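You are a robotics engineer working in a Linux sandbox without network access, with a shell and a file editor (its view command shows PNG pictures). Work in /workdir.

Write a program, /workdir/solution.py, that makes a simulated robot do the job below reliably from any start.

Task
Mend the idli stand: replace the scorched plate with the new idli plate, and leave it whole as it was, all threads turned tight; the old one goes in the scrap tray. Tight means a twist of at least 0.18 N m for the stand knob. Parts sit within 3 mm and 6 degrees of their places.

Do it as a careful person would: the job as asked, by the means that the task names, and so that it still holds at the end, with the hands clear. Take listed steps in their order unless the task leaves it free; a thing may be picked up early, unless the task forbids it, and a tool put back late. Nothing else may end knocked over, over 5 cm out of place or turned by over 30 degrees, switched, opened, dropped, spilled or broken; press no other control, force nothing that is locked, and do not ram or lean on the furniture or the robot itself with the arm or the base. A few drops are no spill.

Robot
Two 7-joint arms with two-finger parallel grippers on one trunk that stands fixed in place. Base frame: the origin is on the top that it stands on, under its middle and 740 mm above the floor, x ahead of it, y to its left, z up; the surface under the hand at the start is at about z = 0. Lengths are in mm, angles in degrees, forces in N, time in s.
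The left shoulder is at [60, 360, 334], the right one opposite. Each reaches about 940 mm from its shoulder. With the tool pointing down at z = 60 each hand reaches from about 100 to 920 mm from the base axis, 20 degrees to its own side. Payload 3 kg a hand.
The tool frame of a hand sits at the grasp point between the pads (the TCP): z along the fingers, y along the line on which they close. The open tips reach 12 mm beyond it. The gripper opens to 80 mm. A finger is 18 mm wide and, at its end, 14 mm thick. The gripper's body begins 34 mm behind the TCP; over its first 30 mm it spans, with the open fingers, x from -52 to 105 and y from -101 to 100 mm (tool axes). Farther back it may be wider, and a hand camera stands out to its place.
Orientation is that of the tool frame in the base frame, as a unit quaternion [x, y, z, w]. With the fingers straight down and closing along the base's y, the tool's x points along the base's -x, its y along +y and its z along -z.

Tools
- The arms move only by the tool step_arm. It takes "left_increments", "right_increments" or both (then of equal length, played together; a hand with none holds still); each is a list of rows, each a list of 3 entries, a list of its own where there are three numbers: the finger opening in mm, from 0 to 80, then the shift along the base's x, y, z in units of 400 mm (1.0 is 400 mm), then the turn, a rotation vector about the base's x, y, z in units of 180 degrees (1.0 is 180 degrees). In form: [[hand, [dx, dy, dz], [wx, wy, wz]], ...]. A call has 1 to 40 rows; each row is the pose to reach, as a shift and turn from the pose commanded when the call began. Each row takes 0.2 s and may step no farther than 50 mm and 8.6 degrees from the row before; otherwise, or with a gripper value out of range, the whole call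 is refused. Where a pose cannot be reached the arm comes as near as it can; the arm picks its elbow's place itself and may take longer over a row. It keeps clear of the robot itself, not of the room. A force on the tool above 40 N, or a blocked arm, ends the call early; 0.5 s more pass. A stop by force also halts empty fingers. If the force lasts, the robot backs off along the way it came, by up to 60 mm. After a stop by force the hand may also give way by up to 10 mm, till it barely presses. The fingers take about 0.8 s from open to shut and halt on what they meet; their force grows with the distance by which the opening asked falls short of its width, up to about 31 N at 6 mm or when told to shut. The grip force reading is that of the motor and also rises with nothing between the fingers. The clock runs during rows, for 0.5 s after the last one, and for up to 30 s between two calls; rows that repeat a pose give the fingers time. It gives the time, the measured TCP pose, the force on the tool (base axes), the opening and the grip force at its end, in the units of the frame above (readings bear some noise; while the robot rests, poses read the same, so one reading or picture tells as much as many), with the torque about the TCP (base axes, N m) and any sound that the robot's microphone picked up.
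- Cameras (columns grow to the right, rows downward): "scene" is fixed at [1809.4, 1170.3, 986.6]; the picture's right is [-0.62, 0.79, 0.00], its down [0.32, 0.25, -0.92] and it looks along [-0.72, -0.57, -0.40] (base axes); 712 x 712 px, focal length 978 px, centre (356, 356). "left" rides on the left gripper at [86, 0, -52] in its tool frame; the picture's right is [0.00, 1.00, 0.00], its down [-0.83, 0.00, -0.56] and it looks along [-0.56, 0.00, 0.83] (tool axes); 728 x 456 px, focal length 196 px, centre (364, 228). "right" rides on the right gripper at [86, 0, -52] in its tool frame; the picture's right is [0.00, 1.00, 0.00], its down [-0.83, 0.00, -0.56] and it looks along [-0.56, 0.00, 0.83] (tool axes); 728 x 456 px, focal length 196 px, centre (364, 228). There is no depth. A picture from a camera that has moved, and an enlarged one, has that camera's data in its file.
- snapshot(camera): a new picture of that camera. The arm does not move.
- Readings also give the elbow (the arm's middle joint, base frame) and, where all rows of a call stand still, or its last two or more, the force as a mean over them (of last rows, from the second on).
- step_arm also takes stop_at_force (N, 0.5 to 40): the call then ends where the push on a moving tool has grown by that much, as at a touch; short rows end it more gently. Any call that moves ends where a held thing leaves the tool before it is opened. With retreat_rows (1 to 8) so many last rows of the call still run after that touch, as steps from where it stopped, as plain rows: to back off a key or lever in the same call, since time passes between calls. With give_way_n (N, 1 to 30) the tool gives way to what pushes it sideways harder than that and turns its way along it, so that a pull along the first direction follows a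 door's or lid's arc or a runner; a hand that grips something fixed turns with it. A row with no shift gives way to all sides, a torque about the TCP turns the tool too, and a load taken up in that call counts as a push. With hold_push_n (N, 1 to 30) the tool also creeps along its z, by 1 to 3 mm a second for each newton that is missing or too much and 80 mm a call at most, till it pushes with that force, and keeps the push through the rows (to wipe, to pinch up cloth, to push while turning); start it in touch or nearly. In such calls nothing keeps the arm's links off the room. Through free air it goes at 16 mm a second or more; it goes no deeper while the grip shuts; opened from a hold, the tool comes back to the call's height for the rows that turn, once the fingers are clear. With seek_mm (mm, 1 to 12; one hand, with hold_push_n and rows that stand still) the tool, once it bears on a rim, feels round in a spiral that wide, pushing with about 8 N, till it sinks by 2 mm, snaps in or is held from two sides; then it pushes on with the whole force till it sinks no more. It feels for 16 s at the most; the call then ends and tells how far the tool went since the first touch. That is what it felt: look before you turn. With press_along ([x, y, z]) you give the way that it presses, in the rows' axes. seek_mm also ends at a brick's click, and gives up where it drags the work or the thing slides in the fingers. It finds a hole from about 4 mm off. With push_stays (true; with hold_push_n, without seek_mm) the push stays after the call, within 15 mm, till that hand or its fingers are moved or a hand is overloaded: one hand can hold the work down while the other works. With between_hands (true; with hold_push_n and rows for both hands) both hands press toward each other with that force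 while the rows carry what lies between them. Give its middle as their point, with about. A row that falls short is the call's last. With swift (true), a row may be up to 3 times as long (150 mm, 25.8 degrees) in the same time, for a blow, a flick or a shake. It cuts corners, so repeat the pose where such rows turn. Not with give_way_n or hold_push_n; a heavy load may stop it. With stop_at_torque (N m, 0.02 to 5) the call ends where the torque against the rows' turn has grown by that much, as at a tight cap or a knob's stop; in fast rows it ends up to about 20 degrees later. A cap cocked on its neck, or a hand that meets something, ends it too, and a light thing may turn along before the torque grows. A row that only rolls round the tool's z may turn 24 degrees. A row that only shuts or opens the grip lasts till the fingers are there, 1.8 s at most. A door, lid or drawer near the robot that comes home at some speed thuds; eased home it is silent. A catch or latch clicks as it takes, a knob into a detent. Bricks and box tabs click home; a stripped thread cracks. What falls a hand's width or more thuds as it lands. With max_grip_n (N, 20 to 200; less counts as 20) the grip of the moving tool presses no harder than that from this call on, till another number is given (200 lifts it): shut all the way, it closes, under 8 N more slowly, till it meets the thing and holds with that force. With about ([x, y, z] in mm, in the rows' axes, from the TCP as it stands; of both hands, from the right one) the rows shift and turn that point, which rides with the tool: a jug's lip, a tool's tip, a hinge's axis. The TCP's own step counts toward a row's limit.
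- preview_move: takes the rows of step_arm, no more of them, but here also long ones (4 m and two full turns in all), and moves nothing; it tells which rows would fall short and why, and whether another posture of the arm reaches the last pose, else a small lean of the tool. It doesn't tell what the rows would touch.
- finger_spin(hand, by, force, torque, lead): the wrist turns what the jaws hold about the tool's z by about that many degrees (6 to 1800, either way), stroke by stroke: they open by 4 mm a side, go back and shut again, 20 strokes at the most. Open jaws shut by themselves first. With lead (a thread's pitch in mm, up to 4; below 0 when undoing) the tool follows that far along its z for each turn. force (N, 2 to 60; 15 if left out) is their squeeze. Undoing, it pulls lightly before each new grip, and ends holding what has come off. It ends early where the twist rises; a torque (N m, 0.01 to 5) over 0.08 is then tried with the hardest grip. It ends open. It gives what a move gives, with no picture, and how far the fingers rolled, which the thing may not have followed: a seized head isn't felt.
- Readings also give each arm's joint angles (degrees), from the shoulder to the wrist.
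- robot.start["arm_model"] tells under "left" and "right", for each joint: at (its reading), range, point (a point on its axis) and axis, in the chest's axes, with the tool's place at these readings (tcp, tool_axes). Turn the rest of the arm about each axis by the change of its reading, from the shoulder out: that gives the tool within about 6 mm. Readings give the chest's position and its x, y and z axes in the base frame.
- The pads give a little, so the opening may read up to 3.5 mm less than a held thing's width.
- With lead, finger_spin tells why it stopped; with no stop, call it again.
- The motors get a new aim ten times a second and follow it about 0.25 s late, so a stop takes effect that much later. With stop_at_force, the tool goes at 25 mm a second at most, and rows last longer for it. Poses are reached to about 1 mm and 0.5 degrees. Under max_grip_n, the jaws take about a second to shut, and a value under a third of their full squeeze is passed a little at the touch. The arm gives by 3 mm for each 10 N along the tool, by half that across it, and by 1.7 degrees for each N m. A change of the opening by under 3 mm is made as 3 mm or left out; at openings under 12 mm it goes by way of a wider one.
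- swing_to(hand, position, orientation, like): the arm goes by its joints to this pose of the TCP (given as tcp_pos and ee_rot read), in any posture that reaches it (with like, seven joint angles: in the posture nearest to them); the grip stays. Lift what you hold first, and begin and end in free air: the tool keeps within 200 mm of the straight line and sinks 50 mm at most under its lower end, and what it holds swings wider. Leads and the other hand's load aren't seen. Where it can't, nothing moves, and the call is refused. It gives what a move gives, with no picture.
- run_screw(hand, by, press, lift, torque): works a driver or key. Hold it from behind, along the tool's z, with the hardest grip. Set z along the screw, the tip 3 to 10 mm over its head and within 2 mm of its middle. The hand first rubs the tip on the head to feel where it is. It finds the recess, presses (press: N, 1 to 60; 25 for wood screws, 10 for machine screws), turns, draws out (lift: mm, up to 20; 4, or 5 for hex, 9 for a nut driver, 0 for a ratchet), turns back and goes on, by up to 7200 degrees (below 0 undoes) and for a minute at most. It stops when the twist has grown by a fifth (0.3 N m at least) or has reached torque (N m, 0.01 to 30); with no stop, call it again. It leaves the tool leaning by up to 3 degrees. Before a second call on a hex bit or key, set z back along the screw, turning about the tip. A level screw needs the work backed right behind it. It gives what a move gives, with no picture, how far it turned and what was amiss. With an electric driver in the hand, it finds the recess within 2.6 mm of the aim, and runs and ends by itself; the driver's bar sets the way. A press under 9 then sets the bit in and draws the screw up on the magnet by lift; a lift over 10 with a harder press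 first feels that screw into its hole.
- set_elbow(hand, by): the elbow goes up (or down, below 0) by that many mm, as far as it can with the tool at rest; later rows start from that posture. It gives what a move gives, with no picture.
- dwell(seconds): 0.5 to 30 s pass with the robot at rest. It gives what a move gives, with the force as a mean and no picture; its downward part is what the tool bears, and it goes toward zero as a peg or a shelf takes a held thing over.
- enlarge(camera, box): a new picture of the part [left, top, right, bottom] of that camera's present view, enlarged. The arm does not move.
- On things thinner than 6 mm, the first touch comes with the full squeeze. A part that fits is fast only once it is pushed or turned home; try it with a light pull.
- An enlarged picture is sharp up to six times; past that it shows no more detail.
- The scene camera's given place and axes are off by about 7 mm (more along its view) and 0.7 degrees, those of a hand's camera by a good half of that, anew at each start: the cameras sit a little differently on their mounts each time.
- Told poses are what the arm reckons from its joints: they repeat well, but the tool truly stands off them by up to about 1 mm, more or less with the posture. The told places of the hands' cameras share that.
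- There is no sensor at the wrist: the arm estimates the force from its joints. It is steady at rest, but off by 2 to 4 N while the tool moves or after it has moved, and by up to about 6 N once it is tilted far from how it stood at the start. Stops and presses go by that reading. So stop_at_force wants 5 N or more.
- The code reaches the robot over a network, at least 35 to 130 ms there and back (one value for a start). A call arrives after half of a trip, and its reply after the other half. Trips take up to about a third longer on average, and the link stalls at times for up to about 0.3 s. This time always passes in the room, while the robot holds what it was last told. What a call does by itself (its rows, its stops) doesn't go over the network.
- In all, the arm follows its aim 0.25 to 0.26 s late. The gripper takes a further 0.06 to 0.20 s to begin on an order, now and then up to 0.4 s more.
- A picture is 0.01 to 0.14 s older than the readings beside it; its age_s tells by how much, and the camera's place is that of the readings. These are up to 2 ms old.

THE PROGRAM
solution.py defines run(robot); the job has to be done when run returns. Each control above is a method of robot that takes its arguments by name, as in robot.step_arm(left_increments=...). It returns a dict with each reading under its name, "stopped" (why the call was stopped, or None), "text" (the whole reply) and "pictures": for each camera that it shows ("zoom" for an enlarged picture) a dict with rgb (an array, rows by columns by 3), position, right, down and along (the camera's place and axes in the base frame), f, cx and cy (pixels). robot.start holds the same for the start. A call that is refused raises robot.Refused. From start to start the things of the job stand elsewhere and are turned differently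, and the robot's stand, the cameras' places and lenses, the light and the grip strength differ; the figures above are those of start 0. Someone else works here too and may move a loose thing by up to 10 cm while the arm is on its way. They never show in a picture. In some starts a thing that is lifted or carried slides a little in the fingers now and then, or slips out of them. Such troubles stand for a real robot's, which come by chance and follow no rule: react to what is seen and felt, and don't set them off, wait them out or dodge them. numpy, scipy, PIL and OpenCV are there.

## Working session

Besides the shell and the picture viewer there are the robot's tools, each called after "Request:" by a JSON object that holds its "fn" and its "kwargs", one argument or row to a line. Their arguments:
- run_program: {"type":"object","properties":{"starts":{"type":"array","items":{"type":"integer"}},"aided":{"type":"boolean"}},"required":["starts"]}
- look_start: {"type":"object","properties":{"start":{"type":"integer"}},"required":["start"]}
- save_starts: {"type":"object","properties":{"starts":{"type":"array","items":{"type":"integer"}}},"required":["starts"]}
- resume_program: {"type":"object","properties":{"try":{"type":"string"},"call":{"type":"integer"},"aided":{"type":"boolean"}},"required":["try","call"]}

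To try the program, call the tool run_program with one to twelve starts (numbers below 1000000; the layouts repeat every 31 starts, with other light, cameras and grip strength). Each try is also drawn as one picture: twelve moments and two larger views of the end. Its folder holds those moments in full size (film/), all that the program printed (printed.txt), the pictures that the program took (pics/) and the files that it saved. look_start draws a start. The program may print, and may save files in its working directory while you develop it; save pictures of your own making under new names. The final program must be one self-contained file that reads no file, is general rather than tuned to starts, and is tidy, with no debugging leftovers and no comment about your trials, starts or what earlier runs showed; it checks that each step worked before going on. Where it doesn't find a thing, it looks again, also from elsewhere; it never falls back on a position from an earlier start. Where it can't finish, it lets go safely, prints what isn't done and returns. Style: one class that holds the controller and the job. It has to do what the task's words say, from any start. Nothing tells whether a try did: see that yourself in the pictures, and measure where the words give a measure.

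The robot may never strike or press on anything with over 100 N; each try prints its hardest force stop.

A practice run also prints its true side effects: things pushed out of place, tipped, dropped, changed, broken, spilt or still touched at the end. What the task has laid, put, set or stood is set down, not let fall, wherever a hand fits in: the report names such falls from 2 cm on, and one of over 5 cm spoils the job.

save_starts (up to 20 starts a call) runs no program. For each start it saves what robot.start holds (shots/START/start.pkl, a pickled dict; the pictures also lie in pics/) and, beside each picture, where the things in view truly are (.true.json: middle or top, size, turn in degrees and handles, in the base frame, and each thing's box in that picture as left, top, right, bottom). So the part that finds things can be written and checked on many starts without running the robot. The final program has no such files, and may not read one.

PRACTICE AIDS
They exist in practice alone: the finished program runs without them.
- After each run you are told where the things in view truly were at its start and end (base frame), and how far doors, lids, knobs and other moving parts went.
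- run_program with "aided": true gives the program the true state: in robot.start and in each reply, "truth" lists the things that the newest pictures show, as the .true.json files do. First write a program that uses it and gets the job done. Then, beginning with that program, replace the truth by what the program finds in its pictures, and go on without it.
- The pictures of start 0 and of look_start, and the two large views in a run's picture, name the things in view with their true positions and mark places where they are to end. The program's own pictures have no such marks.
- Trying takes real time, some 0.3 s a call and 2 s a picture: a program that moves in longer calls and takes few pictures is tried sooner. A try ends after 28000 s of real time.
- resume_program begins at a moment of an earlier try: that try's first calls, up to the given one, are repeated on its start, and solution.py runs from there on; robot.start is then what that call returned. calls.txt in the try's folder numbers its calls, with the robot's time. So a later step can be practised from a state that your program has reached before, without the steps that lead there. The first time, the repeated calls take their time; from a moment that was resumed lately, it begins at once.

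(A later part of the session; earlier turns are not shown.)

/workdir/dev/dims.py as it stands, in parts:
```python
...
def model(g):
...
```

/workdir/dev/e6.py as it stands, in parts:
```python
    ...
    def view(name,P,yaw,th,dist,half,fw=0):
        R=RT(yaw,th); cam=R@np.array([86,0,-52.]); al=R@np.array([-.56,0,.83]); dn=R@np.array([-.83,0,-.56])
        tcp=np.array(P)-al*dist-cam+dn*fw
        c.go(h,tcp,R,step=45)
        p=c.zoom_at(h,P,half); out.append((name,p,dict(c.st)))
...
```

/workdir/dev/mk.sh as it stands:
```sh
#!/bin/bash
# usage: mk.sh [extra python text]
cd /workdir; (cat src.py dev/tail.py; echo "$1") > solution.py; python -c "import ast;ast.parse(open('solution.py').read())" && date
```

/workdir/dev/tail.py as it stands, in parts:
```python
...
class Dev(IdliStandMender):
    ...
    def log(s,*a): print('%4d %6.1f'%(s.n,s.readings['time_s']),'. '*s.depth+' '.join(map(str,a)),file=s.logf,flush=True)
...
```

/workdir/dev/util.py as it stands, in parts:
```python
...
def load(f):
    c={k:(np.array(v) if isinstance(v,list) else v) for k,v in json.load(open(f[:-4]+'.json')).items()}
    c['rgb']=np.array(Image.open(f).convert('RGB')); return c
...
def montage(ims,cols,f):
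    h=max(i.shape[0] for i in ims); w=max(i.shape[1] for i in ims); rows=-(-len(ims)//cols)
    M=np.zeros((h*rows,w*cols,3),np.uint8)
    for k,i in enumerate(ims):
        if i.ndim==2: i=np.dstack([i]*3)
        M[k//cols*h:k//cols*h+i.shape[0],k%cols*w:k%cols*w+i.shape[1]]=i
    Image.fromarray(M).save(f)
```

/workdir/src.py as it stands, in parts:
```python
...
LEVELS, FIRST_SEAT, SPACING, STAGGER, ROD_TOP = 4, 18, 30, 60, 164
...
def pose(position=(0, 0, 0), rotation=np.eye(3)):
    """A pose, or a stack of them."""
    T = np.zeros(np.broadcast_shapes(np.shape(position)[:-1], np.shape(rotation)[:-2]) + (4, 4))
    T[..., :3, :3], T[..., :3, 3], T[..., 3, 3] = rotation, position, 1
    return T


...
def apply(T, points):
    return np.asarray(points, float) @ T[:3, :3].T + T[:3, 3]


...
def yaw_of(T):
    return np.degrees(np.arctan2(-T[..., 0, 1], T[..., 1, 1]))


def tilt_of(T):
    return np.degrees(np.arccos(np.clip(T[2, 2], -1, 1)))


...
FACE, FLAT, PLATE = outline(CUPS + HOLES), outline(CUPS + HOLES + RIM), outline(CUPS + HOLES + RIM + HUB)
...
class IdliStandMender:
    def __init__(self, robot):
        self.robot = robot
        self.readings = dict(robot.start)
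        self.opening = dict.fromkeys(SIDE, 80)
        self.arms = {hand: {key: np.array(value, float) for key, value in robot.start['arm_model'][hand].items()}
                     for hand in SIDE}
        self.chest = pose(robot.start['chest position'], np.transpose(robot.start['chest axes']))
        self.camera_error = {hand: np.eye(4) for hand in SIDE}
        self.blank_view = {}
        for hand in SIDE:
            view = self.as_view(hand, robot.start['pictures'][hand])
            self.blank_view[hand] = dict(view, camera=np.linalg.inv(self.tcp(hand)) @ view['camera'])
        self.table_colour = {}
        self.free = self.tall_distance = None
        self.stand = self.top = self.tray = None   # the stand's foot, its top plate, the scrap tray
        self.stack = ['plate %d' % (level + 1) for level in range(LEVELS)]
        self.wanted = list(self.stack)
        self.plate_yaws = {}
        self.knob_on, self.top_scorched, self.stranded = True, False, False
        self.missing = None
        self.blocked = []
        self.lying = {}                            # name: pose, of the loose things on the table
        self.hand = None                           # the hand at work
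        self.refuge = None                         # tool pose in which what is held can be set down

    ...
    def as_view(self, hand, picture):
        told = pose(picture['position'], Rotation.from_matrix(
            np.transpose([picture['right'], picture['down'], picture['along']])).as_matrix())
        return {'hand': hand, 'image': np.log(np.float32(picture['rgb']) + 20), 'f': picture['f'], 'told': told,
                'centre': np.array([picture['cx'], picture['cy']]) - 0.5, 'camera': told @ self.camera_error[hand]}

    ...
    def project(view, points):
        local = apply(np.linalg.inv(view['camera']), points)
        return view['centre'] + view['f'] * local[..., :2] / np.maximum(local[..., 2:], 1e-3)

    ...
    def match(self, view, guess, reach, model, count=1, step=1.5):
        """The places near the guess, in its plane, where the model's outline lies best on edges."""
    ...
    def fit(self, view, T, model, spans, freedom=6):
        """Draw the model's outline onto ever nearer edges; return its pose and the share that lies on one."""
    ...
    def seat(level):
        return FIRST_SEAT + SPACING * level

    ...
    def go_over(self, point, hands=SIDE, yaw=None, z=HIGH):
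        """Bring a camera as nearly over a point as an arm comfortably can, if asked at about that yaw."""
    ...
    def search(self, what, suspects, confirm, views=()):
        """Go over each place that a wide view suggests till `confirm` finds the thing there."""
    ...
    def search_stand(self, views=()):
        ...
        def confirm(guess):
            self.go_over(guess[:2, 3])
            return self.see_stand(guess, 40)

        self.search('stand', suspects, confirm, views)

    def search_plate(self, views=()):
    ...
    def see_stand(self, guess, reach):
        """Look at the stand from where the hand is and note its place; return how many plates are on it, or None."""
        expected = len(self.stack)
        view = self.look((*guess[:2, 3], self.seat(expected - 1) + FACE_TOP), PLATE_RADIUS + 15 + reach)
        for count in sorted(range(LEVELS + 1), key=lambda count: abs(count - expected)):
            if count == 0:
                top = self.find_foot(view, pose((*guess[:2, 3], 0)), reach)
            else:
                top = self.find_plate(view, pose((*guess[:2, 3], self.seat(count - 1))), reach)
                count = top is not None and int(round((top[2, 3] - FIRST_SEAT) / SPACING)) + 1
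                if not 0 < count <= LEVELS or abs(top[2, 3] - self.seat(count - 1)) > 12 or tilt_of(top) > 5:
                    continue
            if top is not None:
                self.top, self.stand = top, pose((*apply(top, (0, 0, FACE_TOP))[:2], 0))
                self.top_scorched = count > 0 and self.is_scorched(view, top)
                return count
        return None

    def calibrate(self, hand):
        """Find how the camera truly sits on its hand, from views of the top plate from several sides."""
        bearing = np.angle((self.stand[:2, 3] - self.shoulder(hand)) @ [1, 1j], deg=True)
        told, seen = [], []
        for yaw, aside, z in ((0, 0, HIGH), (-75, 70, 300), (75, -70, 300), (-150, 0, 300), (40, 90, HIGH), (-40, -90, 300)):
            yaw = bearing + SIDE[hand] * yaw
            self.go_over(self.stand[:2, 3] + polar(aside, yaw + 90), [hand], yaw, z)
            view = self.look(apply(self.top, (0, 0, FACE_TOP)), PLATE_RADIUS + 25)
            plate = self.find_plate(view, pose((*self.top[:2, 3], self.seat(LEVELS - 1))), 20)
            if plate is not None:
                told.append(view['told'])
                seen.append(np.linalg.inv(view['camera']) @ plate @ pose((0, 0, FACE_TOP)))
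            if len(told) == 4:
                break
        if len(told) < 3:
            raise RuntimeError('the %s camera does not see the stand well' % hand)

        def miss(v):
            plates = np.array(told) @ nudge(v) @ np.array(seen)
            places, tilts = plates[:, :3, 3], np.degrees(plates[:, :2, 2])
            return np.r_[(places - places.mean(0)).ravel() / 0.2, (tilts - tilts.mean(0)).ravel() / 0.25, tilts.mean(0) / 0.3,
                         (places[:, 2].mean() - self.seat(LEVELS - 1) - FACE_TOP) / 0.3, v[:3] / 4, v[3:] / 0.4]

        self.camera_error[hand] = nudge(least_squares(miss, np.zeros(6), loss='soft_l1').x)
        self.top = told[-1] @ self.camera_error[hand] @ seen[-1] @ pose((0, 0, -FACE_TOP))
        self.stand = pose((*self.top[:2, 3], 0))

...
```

```bash
cd /workdir && sed -n 900,1400p src.py; cat dev/tail.py; cat dev/util.py
```

```text
        """Thread the next plate onto the rod."""
        level = len(self.stack)
        name, yaw = self.wanted[level], self.wanted_yaw(level)
        twist = wrap(yaw - yaw_of(self.lying[name]), 120)
        grip, drop = self.set_out(apply(self.lying[name], (0, 0, HUB_TOP)), [(*self.stand[:2, 3], self.seat(level) + HUB_TOP + 5)],
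                                  [t for t in (twist - 120, twist, twist + 120) if abs(t) < 165], LEAN, PLATE_RADIUS)
        self.call('dwell', seconds=0.5)
        self.check_stand()
        if apart(self.stand, drop) > 25:
            raise RuntimeError('the stand has been moved')
        held = self.fetch_from_table(name, grip, GRIP_DEPTH if level else GRIP_DEPTH / 2)

        def seated(held):
            plate = self.level_pose(drop @ held, self.seat(level))
            plate = plate @ pose(rotation=turn('z', wrap(yaw - yaw_of(plate), 120)))
            plate[:2, 3] = self.stand[:2, 3]
            return plate @ np.linalg.inv(held)

        held = self.see_held(held)
        self.move(at_height(seated(held), HOVER), 30, arc=True)
        held = self.see_held(held)
        goal = seated(held)
        self.thread(goal, ROD_TOP - self.seat(level) - HUB_BOTTOM)
        lowest = ROD_TOP - ROD_ROOM + PAD_MIDDLE * np.cos(np.radians(LEAN))
        self.push(at_height(self.tcp(self.hand), max(goal[2, 3] - 2, lowest)), 8, 6, 6)
        self.release()
        self.stack.append(name)
        self.missing = None
        self.check_stand()

    def thread(self, goal, rise):
        """Get the held thing's bore over the tip of the rod, which it meets that far above the goal."""
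        rings = [(0, 0)] + [(1.5, a) for a in range(0, 360, 60)] + [(3, a) for a in range(0, 360, 45)]
        for radius, angle in rings:
            over = pose((*polar(radius, angle), rise + 4)) @ goal
            self.move(over, 10)
            self.settle(over)
            self.move(at_height(over, over[2, 3] - 14), 3, touch=6)
            if self.tcp(self.hand)[2, 3] < over[2, 3] - 11:
                return
            self.lift(over[2, 3], step=5)
        raise RuntimeError('the bore does not find the rod')

    # ------------------------------------------------------------------ handling the knob

    def take_knob_off(self):
        grip, drop = self.set_out((*self.stand[:2, 3], KNOB_SEAT + KNOB_GRIP), [(*spot, KNOB_GRIP) for spot in self.free_spots(40)],
                                  np.arange(-60, 61, 30), 0, 20, ROLL)
        self.move(at_height(grip, HOVER), arc=True)
        self.call('dwell', seconds=0.5)
        self.check_stand()
        grip[:2, 3] = self.stand[:2, 3]
        self.set_fingers(50)
        self.settle(at_height(grip, grip[2, 3] + 25))
        self.push(grip, 8, 6, 2)
        self.set_fingers(0)
        if not self.holds(KNOB_WIDTH):
            raise RuntimeError('the fingers missed the knob')
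        for _ in range(4):
            if 'come off' in (self.call('finger_spin', hand=self.hand, by=-1440, force=25, lead=-THREAD_PITCH)['stopped'] or ''):
                break
        else:
            raise RuntimeError('the knob does not come off')
        self.knob_on, self.missing = False, KNOB
        self.set_fingers(0)
        self.push(at_height(self.tcp(self.hand), HOVER - 15), 5, 10)
        self.move(at_height(drop, HOVER - 15), 30, arc=True)
        self.refuge = drop
        self.set_down(drop)
        self.lying[KNOB] = pose((*drop[:2, 3], 0))
        self.see_lying(KNOB, 25)

    def put_knob_on(self):
        grip, drop = self.set_out((*self.lying[KNOB][:2, 3], KNOB_GRIP), [(*self.stand[:2, 3], KNOB_SEAT + KNOB_GRIP)],
                                  np.arange(-60, 61, 30), 0, 20, ROLL)
        self.call('dwell', seconds=0.5)
        self.check_stand()
        drop[:2, 3] = self.stand[:2, 3]
        self.move(at_height(grip, HOVER), arc=True)
        self.call('dwell', seconds=0.5)
        grip[:2, 3] = self.see_lying(KNOB, 110)[:2, 3]
        self.move(at_height(grip, 110))
        self.call('dwell', seconds=0.5)
        grip[:2, 3] = self.see_lying(KNOB, 20)[:2, 3]
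        self.set_fingers(50)
        self.settle(at_height(grip, grip[2, 3] + 25))
        self.push(grip, 8, 6, 2)
        self.close_on(KNOB, KNOB_WIDTH)
        self.refuge = self.tcp(self.hand)
        self.lift(HOVER - 15, step=30)
        self.move(at_height(drop, HOVER - 15), 30, arc=True)
        self.move(at_height(drop, ROD_TOP + KNOB_GRIP + 4), 10)
        self.settle(at_height(drop, ROD_TOP + KNOB_GRIP + 4))
        self.move(drop, 3, touch=6)
        for _ in range(4):
            if self.call('finger_spin', hand=self.hand, by=1440, force=25, lead=THREAD_PITCH, torque=TIGHT)['stopped']:
                break
        self.knob_on, self.missing = True, None
        self.release()

    # ------------------------------------------------------------------ the job

    def next_step(self):
        """The step that the state of things calls for, or None when all is done."""
        if self.tall_distance is None:
            return self.survey
        if SCORCHED not in self.lying and self.missing != SCORCHED:
            if self.knob_on:
                return self.take_knob_off
            if self.stack[-1] == SCORCHED and self.overlap(self.lying[NEW]) and tilt_of(self.lying[NEW]) > 2:
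                return lambda: self.shift(NEW)
            return self.unstack
        if len(self.stack) < LEVELS:
            return self.restack
        return None if self.knob_on else self.put_knob_on

    def mend(self):
        while (step := self.next_step()) is not None:
            step()
        for hand in SIDE:
            self.park(hand)


def run(robot):
    IdliStandMender(robot).mend()


# ---- development harness (not part of the final program)
import time, traceback, pickle, os
def _fmt(x):
    if isinstance(x,np.ndarray) and x.shape==(4,4):
        return '<%.1f %.1f %.1f y%.1f t%.1f>'%(*x[:3,3],yaw_of(x),tilt_of(x) if x[2,2]>0 else 180-tilt_of(x))
    if isinstance(x,np.ndarray): return np.array2string(x,precision=1,suppress_small=True,separator=',').replace(' ','') if x.size<9 else 'arr'
    if isinstance(x,(tuple,list)): return '('+','.join(_fmt(v) for v in x[:6])+')'
    if isinstance(x,dict): return 'view' if 'image' in x else '{}'
    if isinstance(x,(float,np.floating)): return '%.2f'%x
    return 'fn' if callable(x) else str(x)
class Dev(IdliStandMender):
    def __init__(s,robot):
        s.logf=open('log.txt','w'); s.depth=0; s.n=0
        class R:
            Refused=robot.Refused; start=robot.start
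            def __getattr__(_,name):
                def f(**k):
                    s.n+=1
                    try: r=getattr(robot,name)(**k)
                    except robot.Refused as e: s.log('REFUSED',name,e); raise
                    h=k.get('hand') or ('left' if 'left_increments' in k else 'right')
                    if name=='preview_move' and 'every' not in r['text']: s.log('PREVIEW',r['text'][:260])
                    if r.get('stopped') or name=='finger_spin' or r.get('sound'):
                        s.log('STOP',name,h,r[h+'_tcp_pos'],'F',r[h+'_wrist_force'],'M',r[h+'_moment'],'w',r[h+'_gripper_width'],str(r['stopped'])[:110],{a:b for a,b in r.items() if a in('fingers rolled','strokes','sound')})
                    extra=[a for a in r if not a.startswith(('left_','right_','chest','time_s','stopped','text','pictures','truth','every','fingers rolled','strokes')) and 'would fall' not in a]
                    if extra: s.log('EXTRA',{a:r[a] for a in extra})
                    return r
                return f
        super().__init__(R())
    def log(s,*a): print('%4d %6.1f'%(s.n,s.readings['time_s']),'. '*s.depth+' '.join(map(str,a)),file=s.logf,flush=True)
    def truth(s):
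        if 'truth' not in s.robot.start: return
        T=s.robot.snapshot(camera=s.hand)['truth']
        s.log('TRUTH',' | '.join('%s %s y%s t%s'%(t['name'][-10:],t['centre'],t['yaw'],t.get('tilt')) for t in T if 'scrap' not in t['name'] and 'leaf' not in t['name']).replace('.0',''))
    def dump(s):
        pickle.dump({k:v for k,v in s.__dict__.items() if k not in('robot','logf','readings')},open('state_%03d.pkl'%s.n,'wb'))
def _wrap(name,enter):
    f=getattr(IdliStandMender,name,None)
    if f is None: return
    def g(s,*a,**k):
        if enter:
            if s.depth==0: s.dump()
            s.log('>',name,*[_fmt(v) for v in a]); s.depth+=1
        t=time.process_time()
        try: r=f(s,*a,**k)
        except Exception as e:
            if enter: s.log('!',name,repr(e))
            raise
        finally: s.depth-=enter
        if not enter: s.log(name,s.hand[0],*[_fmt(v) for v in a if name in('see_lying','close_on','thread','calibrate')],'->',_fmt(r),*_more(s,name,a))
        elif s.depth==0: s.truth()
        return r
    setattr(Dev,name,g)
def _more(s,name,a):
    if name=='calibrate': X=s.camera_error[a[0]]; return [X[:3,3].round(2),rotvec(X[:3,:3]).round(2),_fmt(s.top)]
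    if name=='see_stand': return [_fmt(s.top),s.top_scorched,'q%.2f'%s.q]
    if name in('see_lying','see_held'): return ['q%.2f'%s.q]+([_fmt(s.tcp(s.hand)@s.lastheld)] if name=='see_held' else [])
    if name in('close_on','thread','set_down'): return [_fmt(s.tcp(s.hand)),s.readings[s.hand+'_gripper_width'],s.readings[s.hand+'_gripper_force']]
    if name=='set_out': return [np.round(s.readings[s.hand+'_joint angles']).astype(int)]
    return []
_fit=IdliStandMender.fit
def _f(s,*a,**k):
    r=_fit(s,*a,**k); s.q=r[1]; return r
Dev.fit=_f; Dev.q=0
_sh=IdliStandMender.see_held
def _h(s,*a):
    s.lastheld=_sh(s,*a); return s.lastheld
IdliStandMender.see_held=_h
for _n in 'survey take_knob_off put_knob_on tighten unstack restack shift recover flip right_knob inspect search_plate search_stand search_knob'.split(): _wrap(_n,1)
for _n in 'calibrate see_stand see_lying see_held close_on thread set_out search_tray'.split(): _wrap(_n,0)
def run(robot):
    if RESUME:
        st=pickle.load(open(RESUME,'rb')); s0=pickle.load(open(os.path.dirname(RESUME)+'/start.pkl','rb'))
        now=dict(robot.start); robot.start={**s0,**({'truth':[]} if 'truth' in now else {})}
        d=Dev(robot); d.readings.update(now); d.__dict__.update(st); d.depth=0
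    else:
        pickle.dump({k:v for k,v in robot.start.items() if k!='truth'},open('start.pkl','wb')); d=Dev(robot)
    try: HOOK(d) if HOOK else d.mend()
    except Exception: d.log(traceback.format_exc()[-900:]); print('FAILED')
RESUME=None; HOOK=None
import numpy as np, json, cv2
from PIL import Image
from scipy.spatial.transform import Rotation as Rot
def load(f):
    c={k:(np.array(v) if isinstance(v,list) else v) for k,v in json.load(open(f[:-4]+'.json')).items()}
    c['rgb']=np.array(Image.open(f).convert('RGB')); return c
def proj(c,P):
    v=np.asarray(P,float)-c['position']; z=v@c['along']
    return np.stack([c['cx']+c['f']*(v@c['right'])/z,c['cy']+c['f']*(v@c['down'])/z],-1)
def plane(c,O,a,b,ra,rb,s=4,grid=10):
    A,B=np.meshgrid(np.arange(ra[0]*s,ra[1]*s)/s,np.arange(rb[0]*s,rb[1]*s)/s)
    uv=proj(c,np.array(O)+A[...,None]*np.array(a)+B[...,None]*np.array(b)).astype(np.float32)-0.5
    im=cv2.remap(c['rgb'],uv[...,0],uv[...,1],cv2.INTER_CUBIC)
    if grid:
        o=im.copy()
        for x in range(-(-ra[0]//grid)*grid,ra[1],grid):
            cv2.line(o,(int((x-ra[0])*s),0),(int((x-ra[0])*s),im.shape[0]),(0,255,255) if x else (255,0,0),1)
        for y in range(-(-rb[0]//grid)*grid,rb[1],grid):
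            cv2.line(o,(0,int((y-rb[0])*s)),(im.shape[1],int((y-rb[0])*s)),(0,255,255) if y else (255,0,0),1)
        im=cv2.addWeighted(im,.65,o,.35,0)
        for x in range(-(-ra[0]//grid)*grid,ra[1],grid): cv2.putText(im,str(x),(int((x-ra[0])*s),12),0,.35,(0,0,255),1)
        for y in range(-(-rb[0]//grid)*grid,rb[1],grid): cv2.putText(im,str(y),(0,int((y-rb[0])*s)),0,.35,(0,0,255),1)
    return im
def montage(ims,cols,f):
    h=max(i.shape[0] for i in ims); w=max(i.shape[1] for i in ims); rows=-(-len(ims)//cols)
    M=np.zeros((h*rows,w*cols,3),np.uint8)
    for k,i in enumerate(ims):
        if i.ndim==2: i=np.dstack([i]*3)
        M[k//cols*h:k//cols*h+i.shape[0],k%cols*w:k%cols*w+i.shape[1]]=i
    Image.fromarray(M).save(f)
```

```bash
cd /workdir && ls runs | tail; for s in 0 1 3; do echo == $s; cut -c1-200 runs/015_start$s/log.txt | head -30; ls runs/015_start$s/pics | head -40 | tr '\n' ' '; done
```

```text
011_start3
012_start3
013_start30
014_start0
014_start10
014_start13
014_start3
015_start0
015_start1
015_start3
== 0
   0    0.0 > survey
   1    0.0 . EXTRA {"right joints allow a turn about the tool's z of": [180.0, -260.0]}
   3    3.6 . EXTRA {"left joints allow a turn about the tool's z of": [250.0, -90.0]}
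   5    6.6 . EXTRA {'taken': ''}
   8   12.6 . EXTRA {'taken': ''}
   8   12.6 . > search_stand (view,view)
  11   16.4 . . EXTRA {'3.02 times; it has an f, cx and cy of its own': ''}
  11   16.4 . . see_stand r -> None None False q0.25
  14   21.6 . . EXTRA {'3.02 times; it has an f, cx and cy of its own': ''}
  14   21.6 . . see_stand r -> None None False q0.16
  17   27.9 . . EXTRA {'3.02 times; it has an f, cx and cy of its own': ''}
  17   27.9 . . see_stand r -> None None False q0.18
  20   34.3 . . EXTRA {'3.02 times; it has an f, cx and cy of its own': ''}
  20   34.3 . . see_stand r -> None None False q0.16
  23   44.9 . . EXTRA {'taken': ''}
  26   48.8 . . EXTRA {'3.02 times; it has an f, cx and cy of its own': ''}
  26   48.8 . . see_stand l -> None None False q0.23
  29   59.5 . . EXTRA {'taken': ''}
  32   63.7 . . EXTRA {'3.02 times; it has an f, cx and cy of its own': ''}
  32   63.7 . . see_stand r -> None None False q0.15
  35   73.2 . . EXTRA {'taken': ''}
  38   77.8 . . EXTRA {'3.02 times; it has an f, cx and cy of its own': ''}
  38   77.8 . . see_stand l -> None None False q0.21
  41   86.6 . . EXTRA {'taken': ''}
  44   91.2 . . EXTRA {'3.01 times; it has an f, cx and cy of its own': ''}
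  44   91.2 . . see_stand r -> None None False q0.13
  47  101.4 . . EXTRA {'taken': ''}
  50  108.6 . . EXTRA {'3.02 times; it has an f, cx and cy of its own': ''}
  50  108.6 . . see_stand l -> None None False q0.12
  53  120.8 . . EXTRA {'taken': ''}
000_left.json 000_left.png 000_right.json 000_right.png 000_scene.json 000_scene.png 006_left.json 006_left.png 010_right.json 010_right.png 013_zoom.json 013_zoom.png 017_zoom.json 017_zoom.png 021_zoom.json 021_zoom.png 025_zoom.json 025_zoom.png 029_left.json 029_left.png 033_zoom.json 033_zoom.png 037_right.json 037_right.png 041_zoom.json 041_zoom.png 045_left.json 045_left.png 049_zoom.json 049_zoom.png 053_right.json 053_right.png 057_zoom.json 057_zoom.png 061_left.json 061_left.png 065_zoom.json 065_zoom.png 069_right.json 069_right.png == 1
   0    0.0 > survey
   3    5.7 . EXTRA {'taken': ''}
   6   12.0 . EXTRA {'taken': ''}
   6   12.0 . > search_stand (view,view)
   9   18.2 . . EXTRA {'3.02 times; it has an f, cx and cy of its own': ''}
   9   18.2 . . see_stand r -> None None False q0.30
  12   27.1 . . EXTRA {'3.02 times; it has an f, cx and cy of its own': ''}
  12   27.1 . . see_stand r -> None None False q0.22
  15   36.0 . . EXTRA {'3.02 times; it has an f, cx and cy of its own': ''}
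  15   36.0 . . see_stand r -> None None False q0.14
  18   42.6 . . EXTRA {'3.02 times; it has an f, cx and cy of its own': ''}
  18   42.6 . . see_stand r -> None None False q0.13
  21   53.4 . . EXTRA {'taken': ''}
  24   57.7 . . EXTRA {'3.02 times; it has an f, cx and cy of its own': ''}
  24   57.7 . . see_stand l -> None None False q0.14
  27   68.2 . . EXTRA {'taken': ''}
  30   71.8 . . EXTRA {'3.02 times; it has an f, cx and cy of its own': ''}
  30   71.8 . . see_stand r -> None None False q0.17
  33   80.9 . . EXTRA {'taken': ''}
  36   86.5 . . EXTRA {'3.02 times; it has an f, cx and cy of its own': ''}
  36   86.5 . . see_stand l -> None None False q0.08
  39   95.8 . . EXTRA {'taken': ''}
  42  100.7 . . EXTRA {'3.02 times; it has an f, cx and cy of its own': ''}
  42  100.7 . . see_stand r -> None None False q0.13
  45  108.1 . . EXTRA {'3.02 times; it has an f, cx and cy of its own': ''}
  45  108.1 . . see_stand r -> None None False q0.09
  48  119.1 . . EXTRA {'taken': ''}
  51  123.1 . . EXTRA {'3.02 times; it has an f, cx and cy of its own': ''}
  51  123.1 . . see_stand l -> None None False q0.12
  54  134.2 . . EXTRA {'taken': ''}
000_left.json 000_left.png 000_right.json 000_right.png 000_scene.json 000_scene.png 004_left.json 004_left.png 008_right.json 008_right.png 012_zoom.json 012_zoom.png 016_zoom.json 016_zoom.png 020_zoom.json 020_zoom.png 024_zoom.json 024_zoom.png 028_left.json 028_left.png 032_zoom.json 032_zoom.png 036_right.json 036_right.png 040_zoom.json 040_zoom.png 044_left.json 044_left.png 048_zoom.json 048_zoom.png 052_right.json 052_right.png 056_zoom.json 056_zoom.png 060_zoom.json 060_zoom.png 064_left.json 064_left.png 068_zoom.json 068_zoom.png == 3
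   0    0.0 > survey
   1    0.0 . EXTRA {"right joints allow a turn about the tool's z of": [80.0, -260.0]}
   3    4.7 . EXTRA {"left joints allow a turn about the tool's z of": [240.0, -200.0]}
   5    7.8 . EXTRA {'taken': ''}
   8   14.1 . EXTRA {'taken': ''}
   8   14.1 . > search_stand (view,view)
  11   22.1 . . EXTRA {'3.02 times; it has an f, cx and cy of its own': ''}
  11   22.1 . . see_stand r -> 4 <369.0 230.8 111.4 y53.6 t0.3> False q0.82
  14   28.8 . EXTRA {'3.83 times; it has an f, cx and cy of its own': ''}
  16   31.9 . EXTRA {"right joints allow a turn about the tool's z of": [190.0, -140.0]}
  18   34.3 . EXTRA {'2.96 times; it has an f, cx and cy of its own': ''}
  19   34.3 . EXTRA {"right joints allow a turn about the tool's z of": [190.0, -140.0]}
  21   39.6 . EXTRA {"right joints allow a turn about the tool's z of": [80.0, -300.0]}
  23   41.9 . EXTRA {'3.00 times; it has an f, cx and cy of its own': ''}
  24   41.9 . EXTRA {"right joints allow a turn about the tool's z of": [70.0, -270.0]}
  26   48.4 . EXTRA {"right joints allow a turn about the tool's z of": [230.0, -100.0]}
  28   50.7 . EXTRA {'2.94 times; it has an f, cx and cy of its own': ''}
  28   50.7 . calibrate r right -> None [-2.31 -2.2   3.53] [-0.29  0.32 -0.31] <368.9 231.7 108.1 y53.9 t0.3>
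  29   50.7 . EXTRA {"right joints allow a turn about the tool's z of": [230.0, -90.0]}
  33   61.8 . EXTRA {'3.89 times; it has an f, cx and cy of its own': ''}
  35   64.0 . EXTRA {"left joints allow a turn about the tool's z of": [160.0, -160.0]}
  37   66.4 . EXTRA {'3.04 times; it has an f, cx and cy of its own': ''}
  38   66.4 . EXTRA {"left joints allow a turn about the tool's z of": [160.0, -170.0]}
  40   71.3 . EXTRA {"left joints allow a turn about the tool's z of": [330.0, -70.0]}
  42   73.7 . EXTRA {'3.00 times; it has an f, cx and cy of its own': ''}
  43   73.7 . EXTRA {"left joints allow a turn about the tool's z of": [330.0, -60.0]}
  45   79.0 . EXTRA {"left joints allow a turn about the tool's z of": [160.0, -240.0]}
  47   81.3 . EXTRA {'3.00 times; it has an f, cx and cy of its own': ''}
  47   81.3 . calibrate l left -> None [ 1.8   0.98 -7.62] [ 0.26 -0.09 -0.18] <368.6 231.8 107.8 y54.1 t0.2>
  47   81.3 . > search_plate (view,view)
000_left.json 000_left.png 000_right.json 000_right.png 000_scene.json 000_scene.png 006_left.json 006_left.png 010_right.json 010_right.png 014_zoom.json 014_zoom.png 018_zoom.json 018_zoom.png 023_zoom.json 023_zoom.png 029_zoom.json 029_zoom.png 035_zoom.json 035_zoom.png 041_zoom.json 041_zoom.png 046_zoom.json 046_zoom.png 052_zoom.json 052_zoom.png 058_zoom.json 058_zoom.png 063_zoom.json 063_zoom.png 
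```

```bash
cd /workdir && python - <<'E'
import sys; sys.path.insert(0,'dev')
from util import *
montage([load(f)['rgb'] for f in ['runs/015_start0/pics/013_zoom.png','runs/015_start1/pics/012_zoom.png','runs/015_start0/pics/006_left.png','runs/015_start1/pics/008_right.png']],2,'/tmp/m.png')
import pickle
L=pickle.load(open('dev/layouts.pkl','rb')); print(L[0]); print(L[1])
E
```

```text
{'stand': [372.0, -166.0], 'new': [221.0, -155.0, 21.0], 'tray': [196.0, 125.0], 'leaf': None}
{'stand': [258.0, 187.0], 'new': [358.0, 203.0, 21.0], 'tray': [237.0, -123.0], 'leaf': ([651.0, 0.0], -99.0)}
```

View /tmp/m.png

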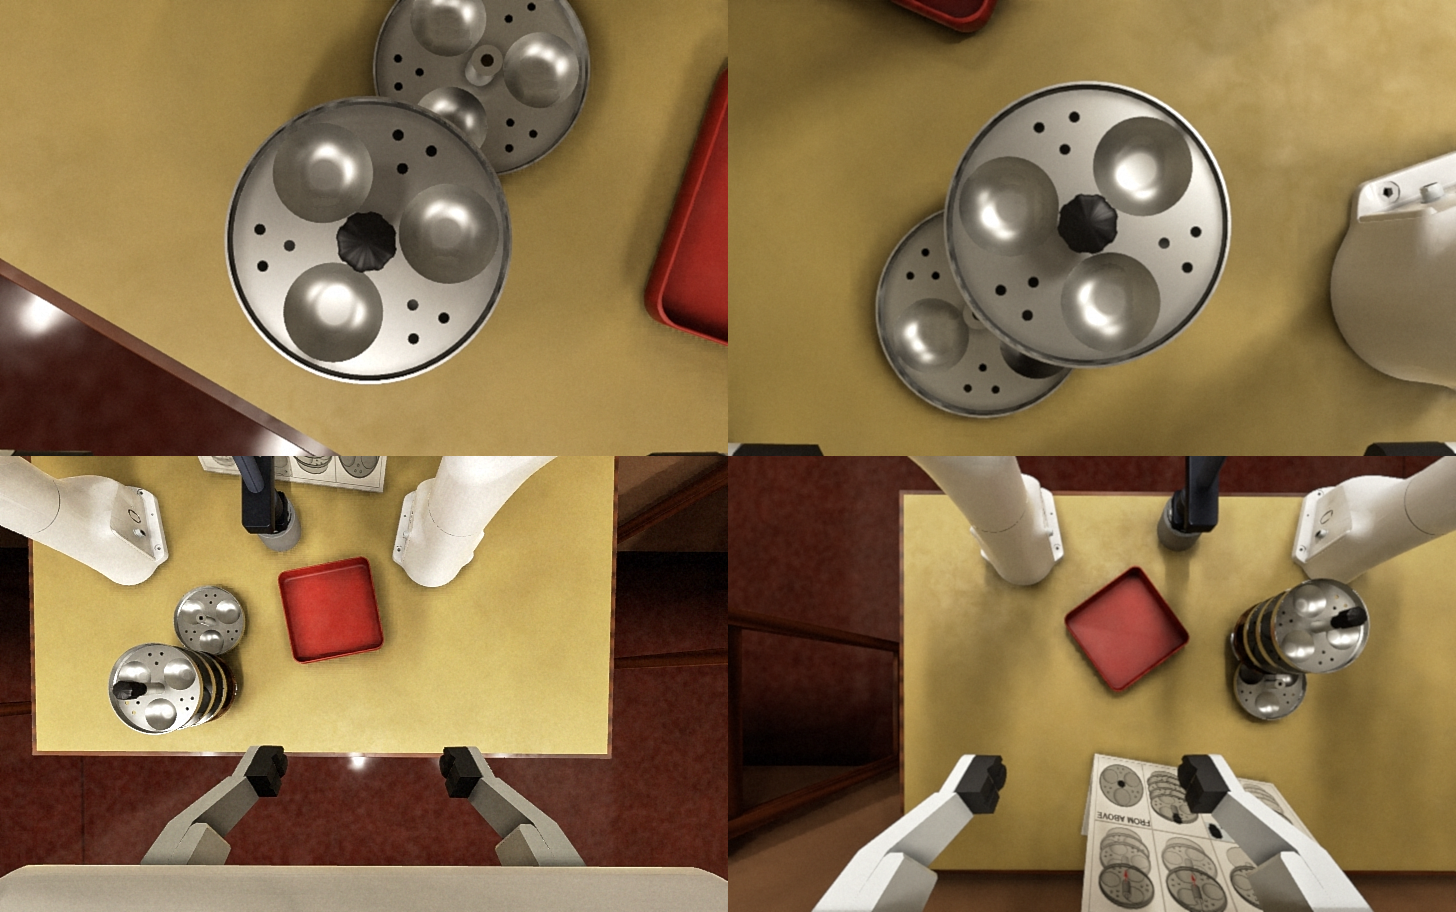

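```bash
cd /workdir && cat > dev/off.py <<'E'
import sys,pickle,importlib; sys.path.insert(0,'/workdir'); sys.path.insert(0,'/workdir/dev')
from util import *
import src
from src import *
class FakeRobot:
    class Refused(Exception): pass
    def __init__(s,start): s.start=start
def mender(run=None,state=None,S=3):
    st=pickle.load(open(run+'/start.pkl' if run else '/workdir/shots/%d/start.pkl'%S,'rb'))
    m=IdliStandMender(FakeRobot(st))
    if state: m.__dict__.update({k:v for k,v in pickle.load(open(run+'/state_%03d.pkl'%state,'rb')).items()})
    return m
def F(x):
    if x is None: return 'None'
    return '<%.1f %.1f %.1f y%.1f t%.1f>'%(*x[:3,3],yaw_of(x),tilt_of(x) if x[2,2]>0 else 180-tilt_of(x))
def rgb(view): return np.uint8(np.clip(np.exp(view['image'])-20+.5,0,255))
def draw(m,view,T,model=PLATE,im=None,col=(0,255,0)):
    im=rgb(view).copy() if im is None else im
    for p in m.project(view,apply(T,model[0])): cv2.circle(im,(int(round(p[0]*8)),int(round(p[1]*8))),8,col,-1,cv2.LINE_AA,3)
    return im
E
python - <<'E'
import sys; sys.path.insert(0,'dev')
from off import *
ims=[]
for run,f,xy in [('runs/015_start0','013',(372,-166)),('runs/015_start1','012',(258,187))]:
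    m=mender(run); v=m.as_view('right',load(run+'/pics/%s_zoom.png'%f))
    g=pose((*xy,108))
    for rise in (0,8,-8,16,-16):
        s,T=m.match(v,g@pose((0,0,rise)),40,FLAT)[0]
        T1,q1=m.fit(v,T,FACE,(5,4,3,2,1.5,1)); T2,q2=m.fit(v,T1,PLATE,(1,.7,.5))
        print(rise,'%.2f'%s,F(T),F(T1),'%.2f'%q1,F(T2),'%.2f'%q2)
        if rise==0: ims+= [draw(m,v,T),draw(m,v,T2)]
montage(ims,2,'/tmp/m.png')
E
```

```text
0 0.50 <372.0 -164.5 108.0 y5.0 t0.0> <370.7 -163.7 120.2 y4.4 t0.7> 0.88 <370.9 -163.7 120.7 y4.4 t0.2> 0.79
8 0.66 <370.5 -163.0 116.0 y5.0 t0.0> <370.7 -163.7 120.1 y4.4 t0.7> 0.89 <370.9 -163.7 120.6 y4.5 t0.5> 0.78
-8 0.41 <373.5 -161.5 100.0 y5.0 t0.0> <370.7 -163.7 120.1 y4.4 t0.7> 0.83 <370.9 -163.7 120.7 y4.5 t0.4> 0.80
16 0.64 <370.5 -164.5 124.0 y5.0 t0.0> <370.7 -163.7 120.1 y4.4 t0.7> 0.88 <370.9 -163.7 120.7 y4.4 t0.4> 0.78
-16 0.40 <373.5 -160.0 92.0 y5.0 t0.0> <370.7 -163.7 120.1 y4.4 t0.6> 0.83 <370.8 -163.7 120.6 y4.4 t0.3> 0.81
0 0.46 <259.5 185.5 108.0 y75.0 t0.0> <259.8 186.5 119.7 y76.6 t0.5> 0.76 <259.6 186.5 120.5 y76.6 t0.5> 0.58
8 0.57 <259.5 185.5 116.0 y75.0 t0.0> <259.8 186.5 119.7 y76.6 t0.5> 0.75 <259.7 186.5 120.4 y76.6 t0.5> 0.63
-8 0.42 <256.5 187.0 100.0 y75.0 t0.0> <259.8 186.5 119.7 y76.6 t0.5> 0.66 <259.6 186.5 120.5 y76.6 t0.6> 0.60
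16 0.54 <259.5 187.0 124.0 y75.0 t0.0> <259.8 186.5 119.7 y76.6 t0.4> 0.70 <259.7 186.5 120.4 y76.6 t0.5> 0.64
-16 0.39 <255.0 188.5 92.0 y75.0 t0.0> <253.3 186.2 108.2 y75.8 t19.7> 0.31 <253.3 186.2 107.8 y75.8 t19.7> 0.33
```

```bash
cd /workdir && python - <<'E'
s=open('src.py').read()
s=s.replace("""            self.go_over(guess[:2, 3])
            return self.see_stand(guess, 40)

        self.search('stand', suspects, confirm, views)
""","""            self.go_over(guess[:2, 3])
            return self.see_stand(guess, 40)

        return self.search('stand', suspects, confirm, views)
""")
s=s.replace("""                count = top is not None and int(round((top[2, 3] - FIRST_SEAT) / SPACING)) + 1
                if not 0 < count <= LEVELS or abs(top[2, 3] - self.seat(count - 1)) > 12 or tilt_of(top) > 5:
                    continue
            if top is not None:
""","""                if top is None or tilt_of(top) > 5 or top[2, 3] < FIRST_SEAT - 8:
                    continue
                count = int(round((top[2, 3] - FIRST_SEAT) / SPACING)) + 1
                if self.hand not in self.calibrated and abs(count - expected) < 2:
                    count = expected
            if top is not None:
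""")
s=s.replace("""        self.blank_view = {}
""","""        self.calibrated = set()
        self.blank_view = {}
""")
s=s.replace("""v[:3] / 4, v[3:] / 0.4]
""","""v / (4, 4, 8, 0.4, 0.4, 0.4)]
""")
s=s.replace("""        self.top = told[-1] @ self.camera_error[hand]""","""        self.calibrated.add(hand)
        self.top = told[-1] @ self.camera_error[hand]""")
open('src.py','w').write(s)
t=open('dev/tail.py').read()
t=t.replace("""                    if extra: s.log('EXTRA',{a:r[a] for a in extra})
""","""                    extra=[a for a in extra if not ('joints allow' in a or a=='taken' or 'cx and cy' in a)]
                    if extra: s.log('EXTRA',{a:r[a] for a in extra})
""")
open('dev/tail.py','w').write(t)
E
dev/mk.sh
```

```text
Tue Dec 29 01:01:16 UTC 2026
```

Request:
{"fn": "run_program", "kwargs": {
  "starts": [3,0,10],
  "aided": true
}}

```text
start 3: the program ran to its end; ended at 802 s after 391 calls; force stops 0; side effects: none; picture: runs/016_start3/film.png
truly, at the start (base frame, mm): idli stand foot middle [369.0, 232.0, 82.0], turned -36.0 degrees; idli plate middle [245.0, 368.0, 21.0], turned -78.0 degrees; idli plate middle [369.0, 232.0, 69.0], turned 24.0 degrees; idli plate middle [368.0, 232.0, 99.0], turned -36.0 degrees; idli plate middle [369.0, 232.0, 129.0], turned 24.0 degrees; stand knob middle [369.0, 232.0, 163.0], turned -36.0 degrees; scorched plate middle [369.0, 232.0, 39.0], turned -36.0 degrees; scrap top [270.0, -13.0, 4.0], turned -89.0 degrees; idli stand leaflet middle [660.0, 242.0, 133.0], turned -85.0 degrees; scrap tray middle [270.0, -13.0, 14.0], turned -89.0 degrees
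truly, at the end (base frame, mm): idli stand foot middle [366.0, 231.0, 82.0], turned -26.0 degrees; idli plate middle [366.0, 232.0, 39.0], turned -26.0 degrees; idli plate middle [366.0, 231.0, 69.0], turned 34.0 degrees; idli plate middle [367.0, 231.0, 99.0], turned -26.0 degrees; idli plate middle [367.0, 231.0, 129.0], turned 34.0 degrees; stand knob middle [184.0, 185.0, 13.0], turned -30.0 degrees; scorched plate middle [270.0, -13.0, 25.0], turned -14.0 degrees; scrap top [270.0, -13.0, 4.0], turned -89.0 degrees; scrap tray middle [270.0, -13.0, 14.0], turned -89.0 degrees
FAILED

start 0: the program ran to its end; ended at 464 s after 171 calls; force stops 0; side effects: none; picture: runs/016_start0/film.png
truly, at the start (base frame, mm): idli stand foot middle [372.0, -166.0, 82.0], turned 34.0 degrees; idli plate middle [221.0, -155.0, 21.0], turned 91.0 degrees; idli plate middle [372.0, -165.0, 69.0], turned 94.0 degrees; idli plate middle [371.0, -165.0, 99.0], turned 34.0 degrees; idli plate middle [371.0, -165.0, 129.0], turned 94.0 degrees; stand knob middle [372.0, -166.0, 163.0], turned 34.0 degrees; scorched plate middle [372.0, -166.0, 39.0], turned 34.0 degrees; scrap top [196.0, 125.0, 4.0], turned 11.0 degrees
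truly, at the end (base frame, mm): idli stand foot middle [372.0, -163.0, 82.0], turned 52.0 degrees; idli plate middle [221.0, -155.0, 21.0], turned 91.0 degrees; idli plate middle [256.0, 431.0, 21.0], turned 113.0 degrees; idli plate middle [396.0, 256.0, 21.0], turned 112.0 degrees; idli plate middle [325.0, -375.0, 21.0], turned 113.0 degrees; stand knob middle [431.0, 10.0, 13.0], turned -3.0 degrees; scorched plate middle [372.0, -164.0, 39.0], turned 52.0 degrees; scrap top [196.0, 125.0, 4.0], turned 11.0 degrees; scrap tray middle [196.0, 125.0, 14.0], turned 11.0 degrees
FAILED

start 10: the program ran to its end; ended at 471 s after 181 calls; force stops 0; side effects: none; picture: runs/016_start10/film.png
truly, at the start (base frame, mm): idli stand foot middle [270.0, 24.0, 82.0], turned -108.0 degrees; idli plate middle [414.0, 283.0, 21.0], turned -101.0 degrees; idli plate middle [270.0, 24.0, 69.0], turned -48.0 degrees; idli plate middle [271.0, 25.0, 99.0], turned -108.0 degrees; idli plate middle [271.0, 24.0, 129.0], turned -48.0 degrees; stand knob middle [270.0, 24.0, 163.0], turned -108.0 degrees; scorched plate middle [270.0, 24.0, 39.0], turned -108.0 degrees; scrap top [259.0, -218.0, 4.0], turned -103.0 degrees; idli stand leaflet middle [655.0, -40.0, 133.0], turned -84.0 degrees
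truly, at the end (base frame, mm): idli stand foot middle [271.0, 28.0, 82.0], turned -102.0 degrees; idli plate middle [414.0, 283.0, 21.0], turned -101.0 degrees; idli plate middle [220.0, 254.0, 21.0], turned -41.0 degrees; idli plate middle [184.0, 605.0, 21.0], turned -104.0 degrees; idli plate middle [360.0, 499.0, 21.0], turned -42.0 degrees; stand knob middle [465.0, -96.0, 13.0], turned -73.0 degrees; scorched plate middle [271.0, 28.0, 39.0], turned -102.0 degrees; scrap top [259.0, -218.0, 4.0], turned -103.0 degrees; scrap tray middle [259.0, -218.0, 14.0], turned -103.0 degrees; idli stand leaflet middle [655.0, -40.0, 133.0], turned -84.0 degrees
FAILED
```

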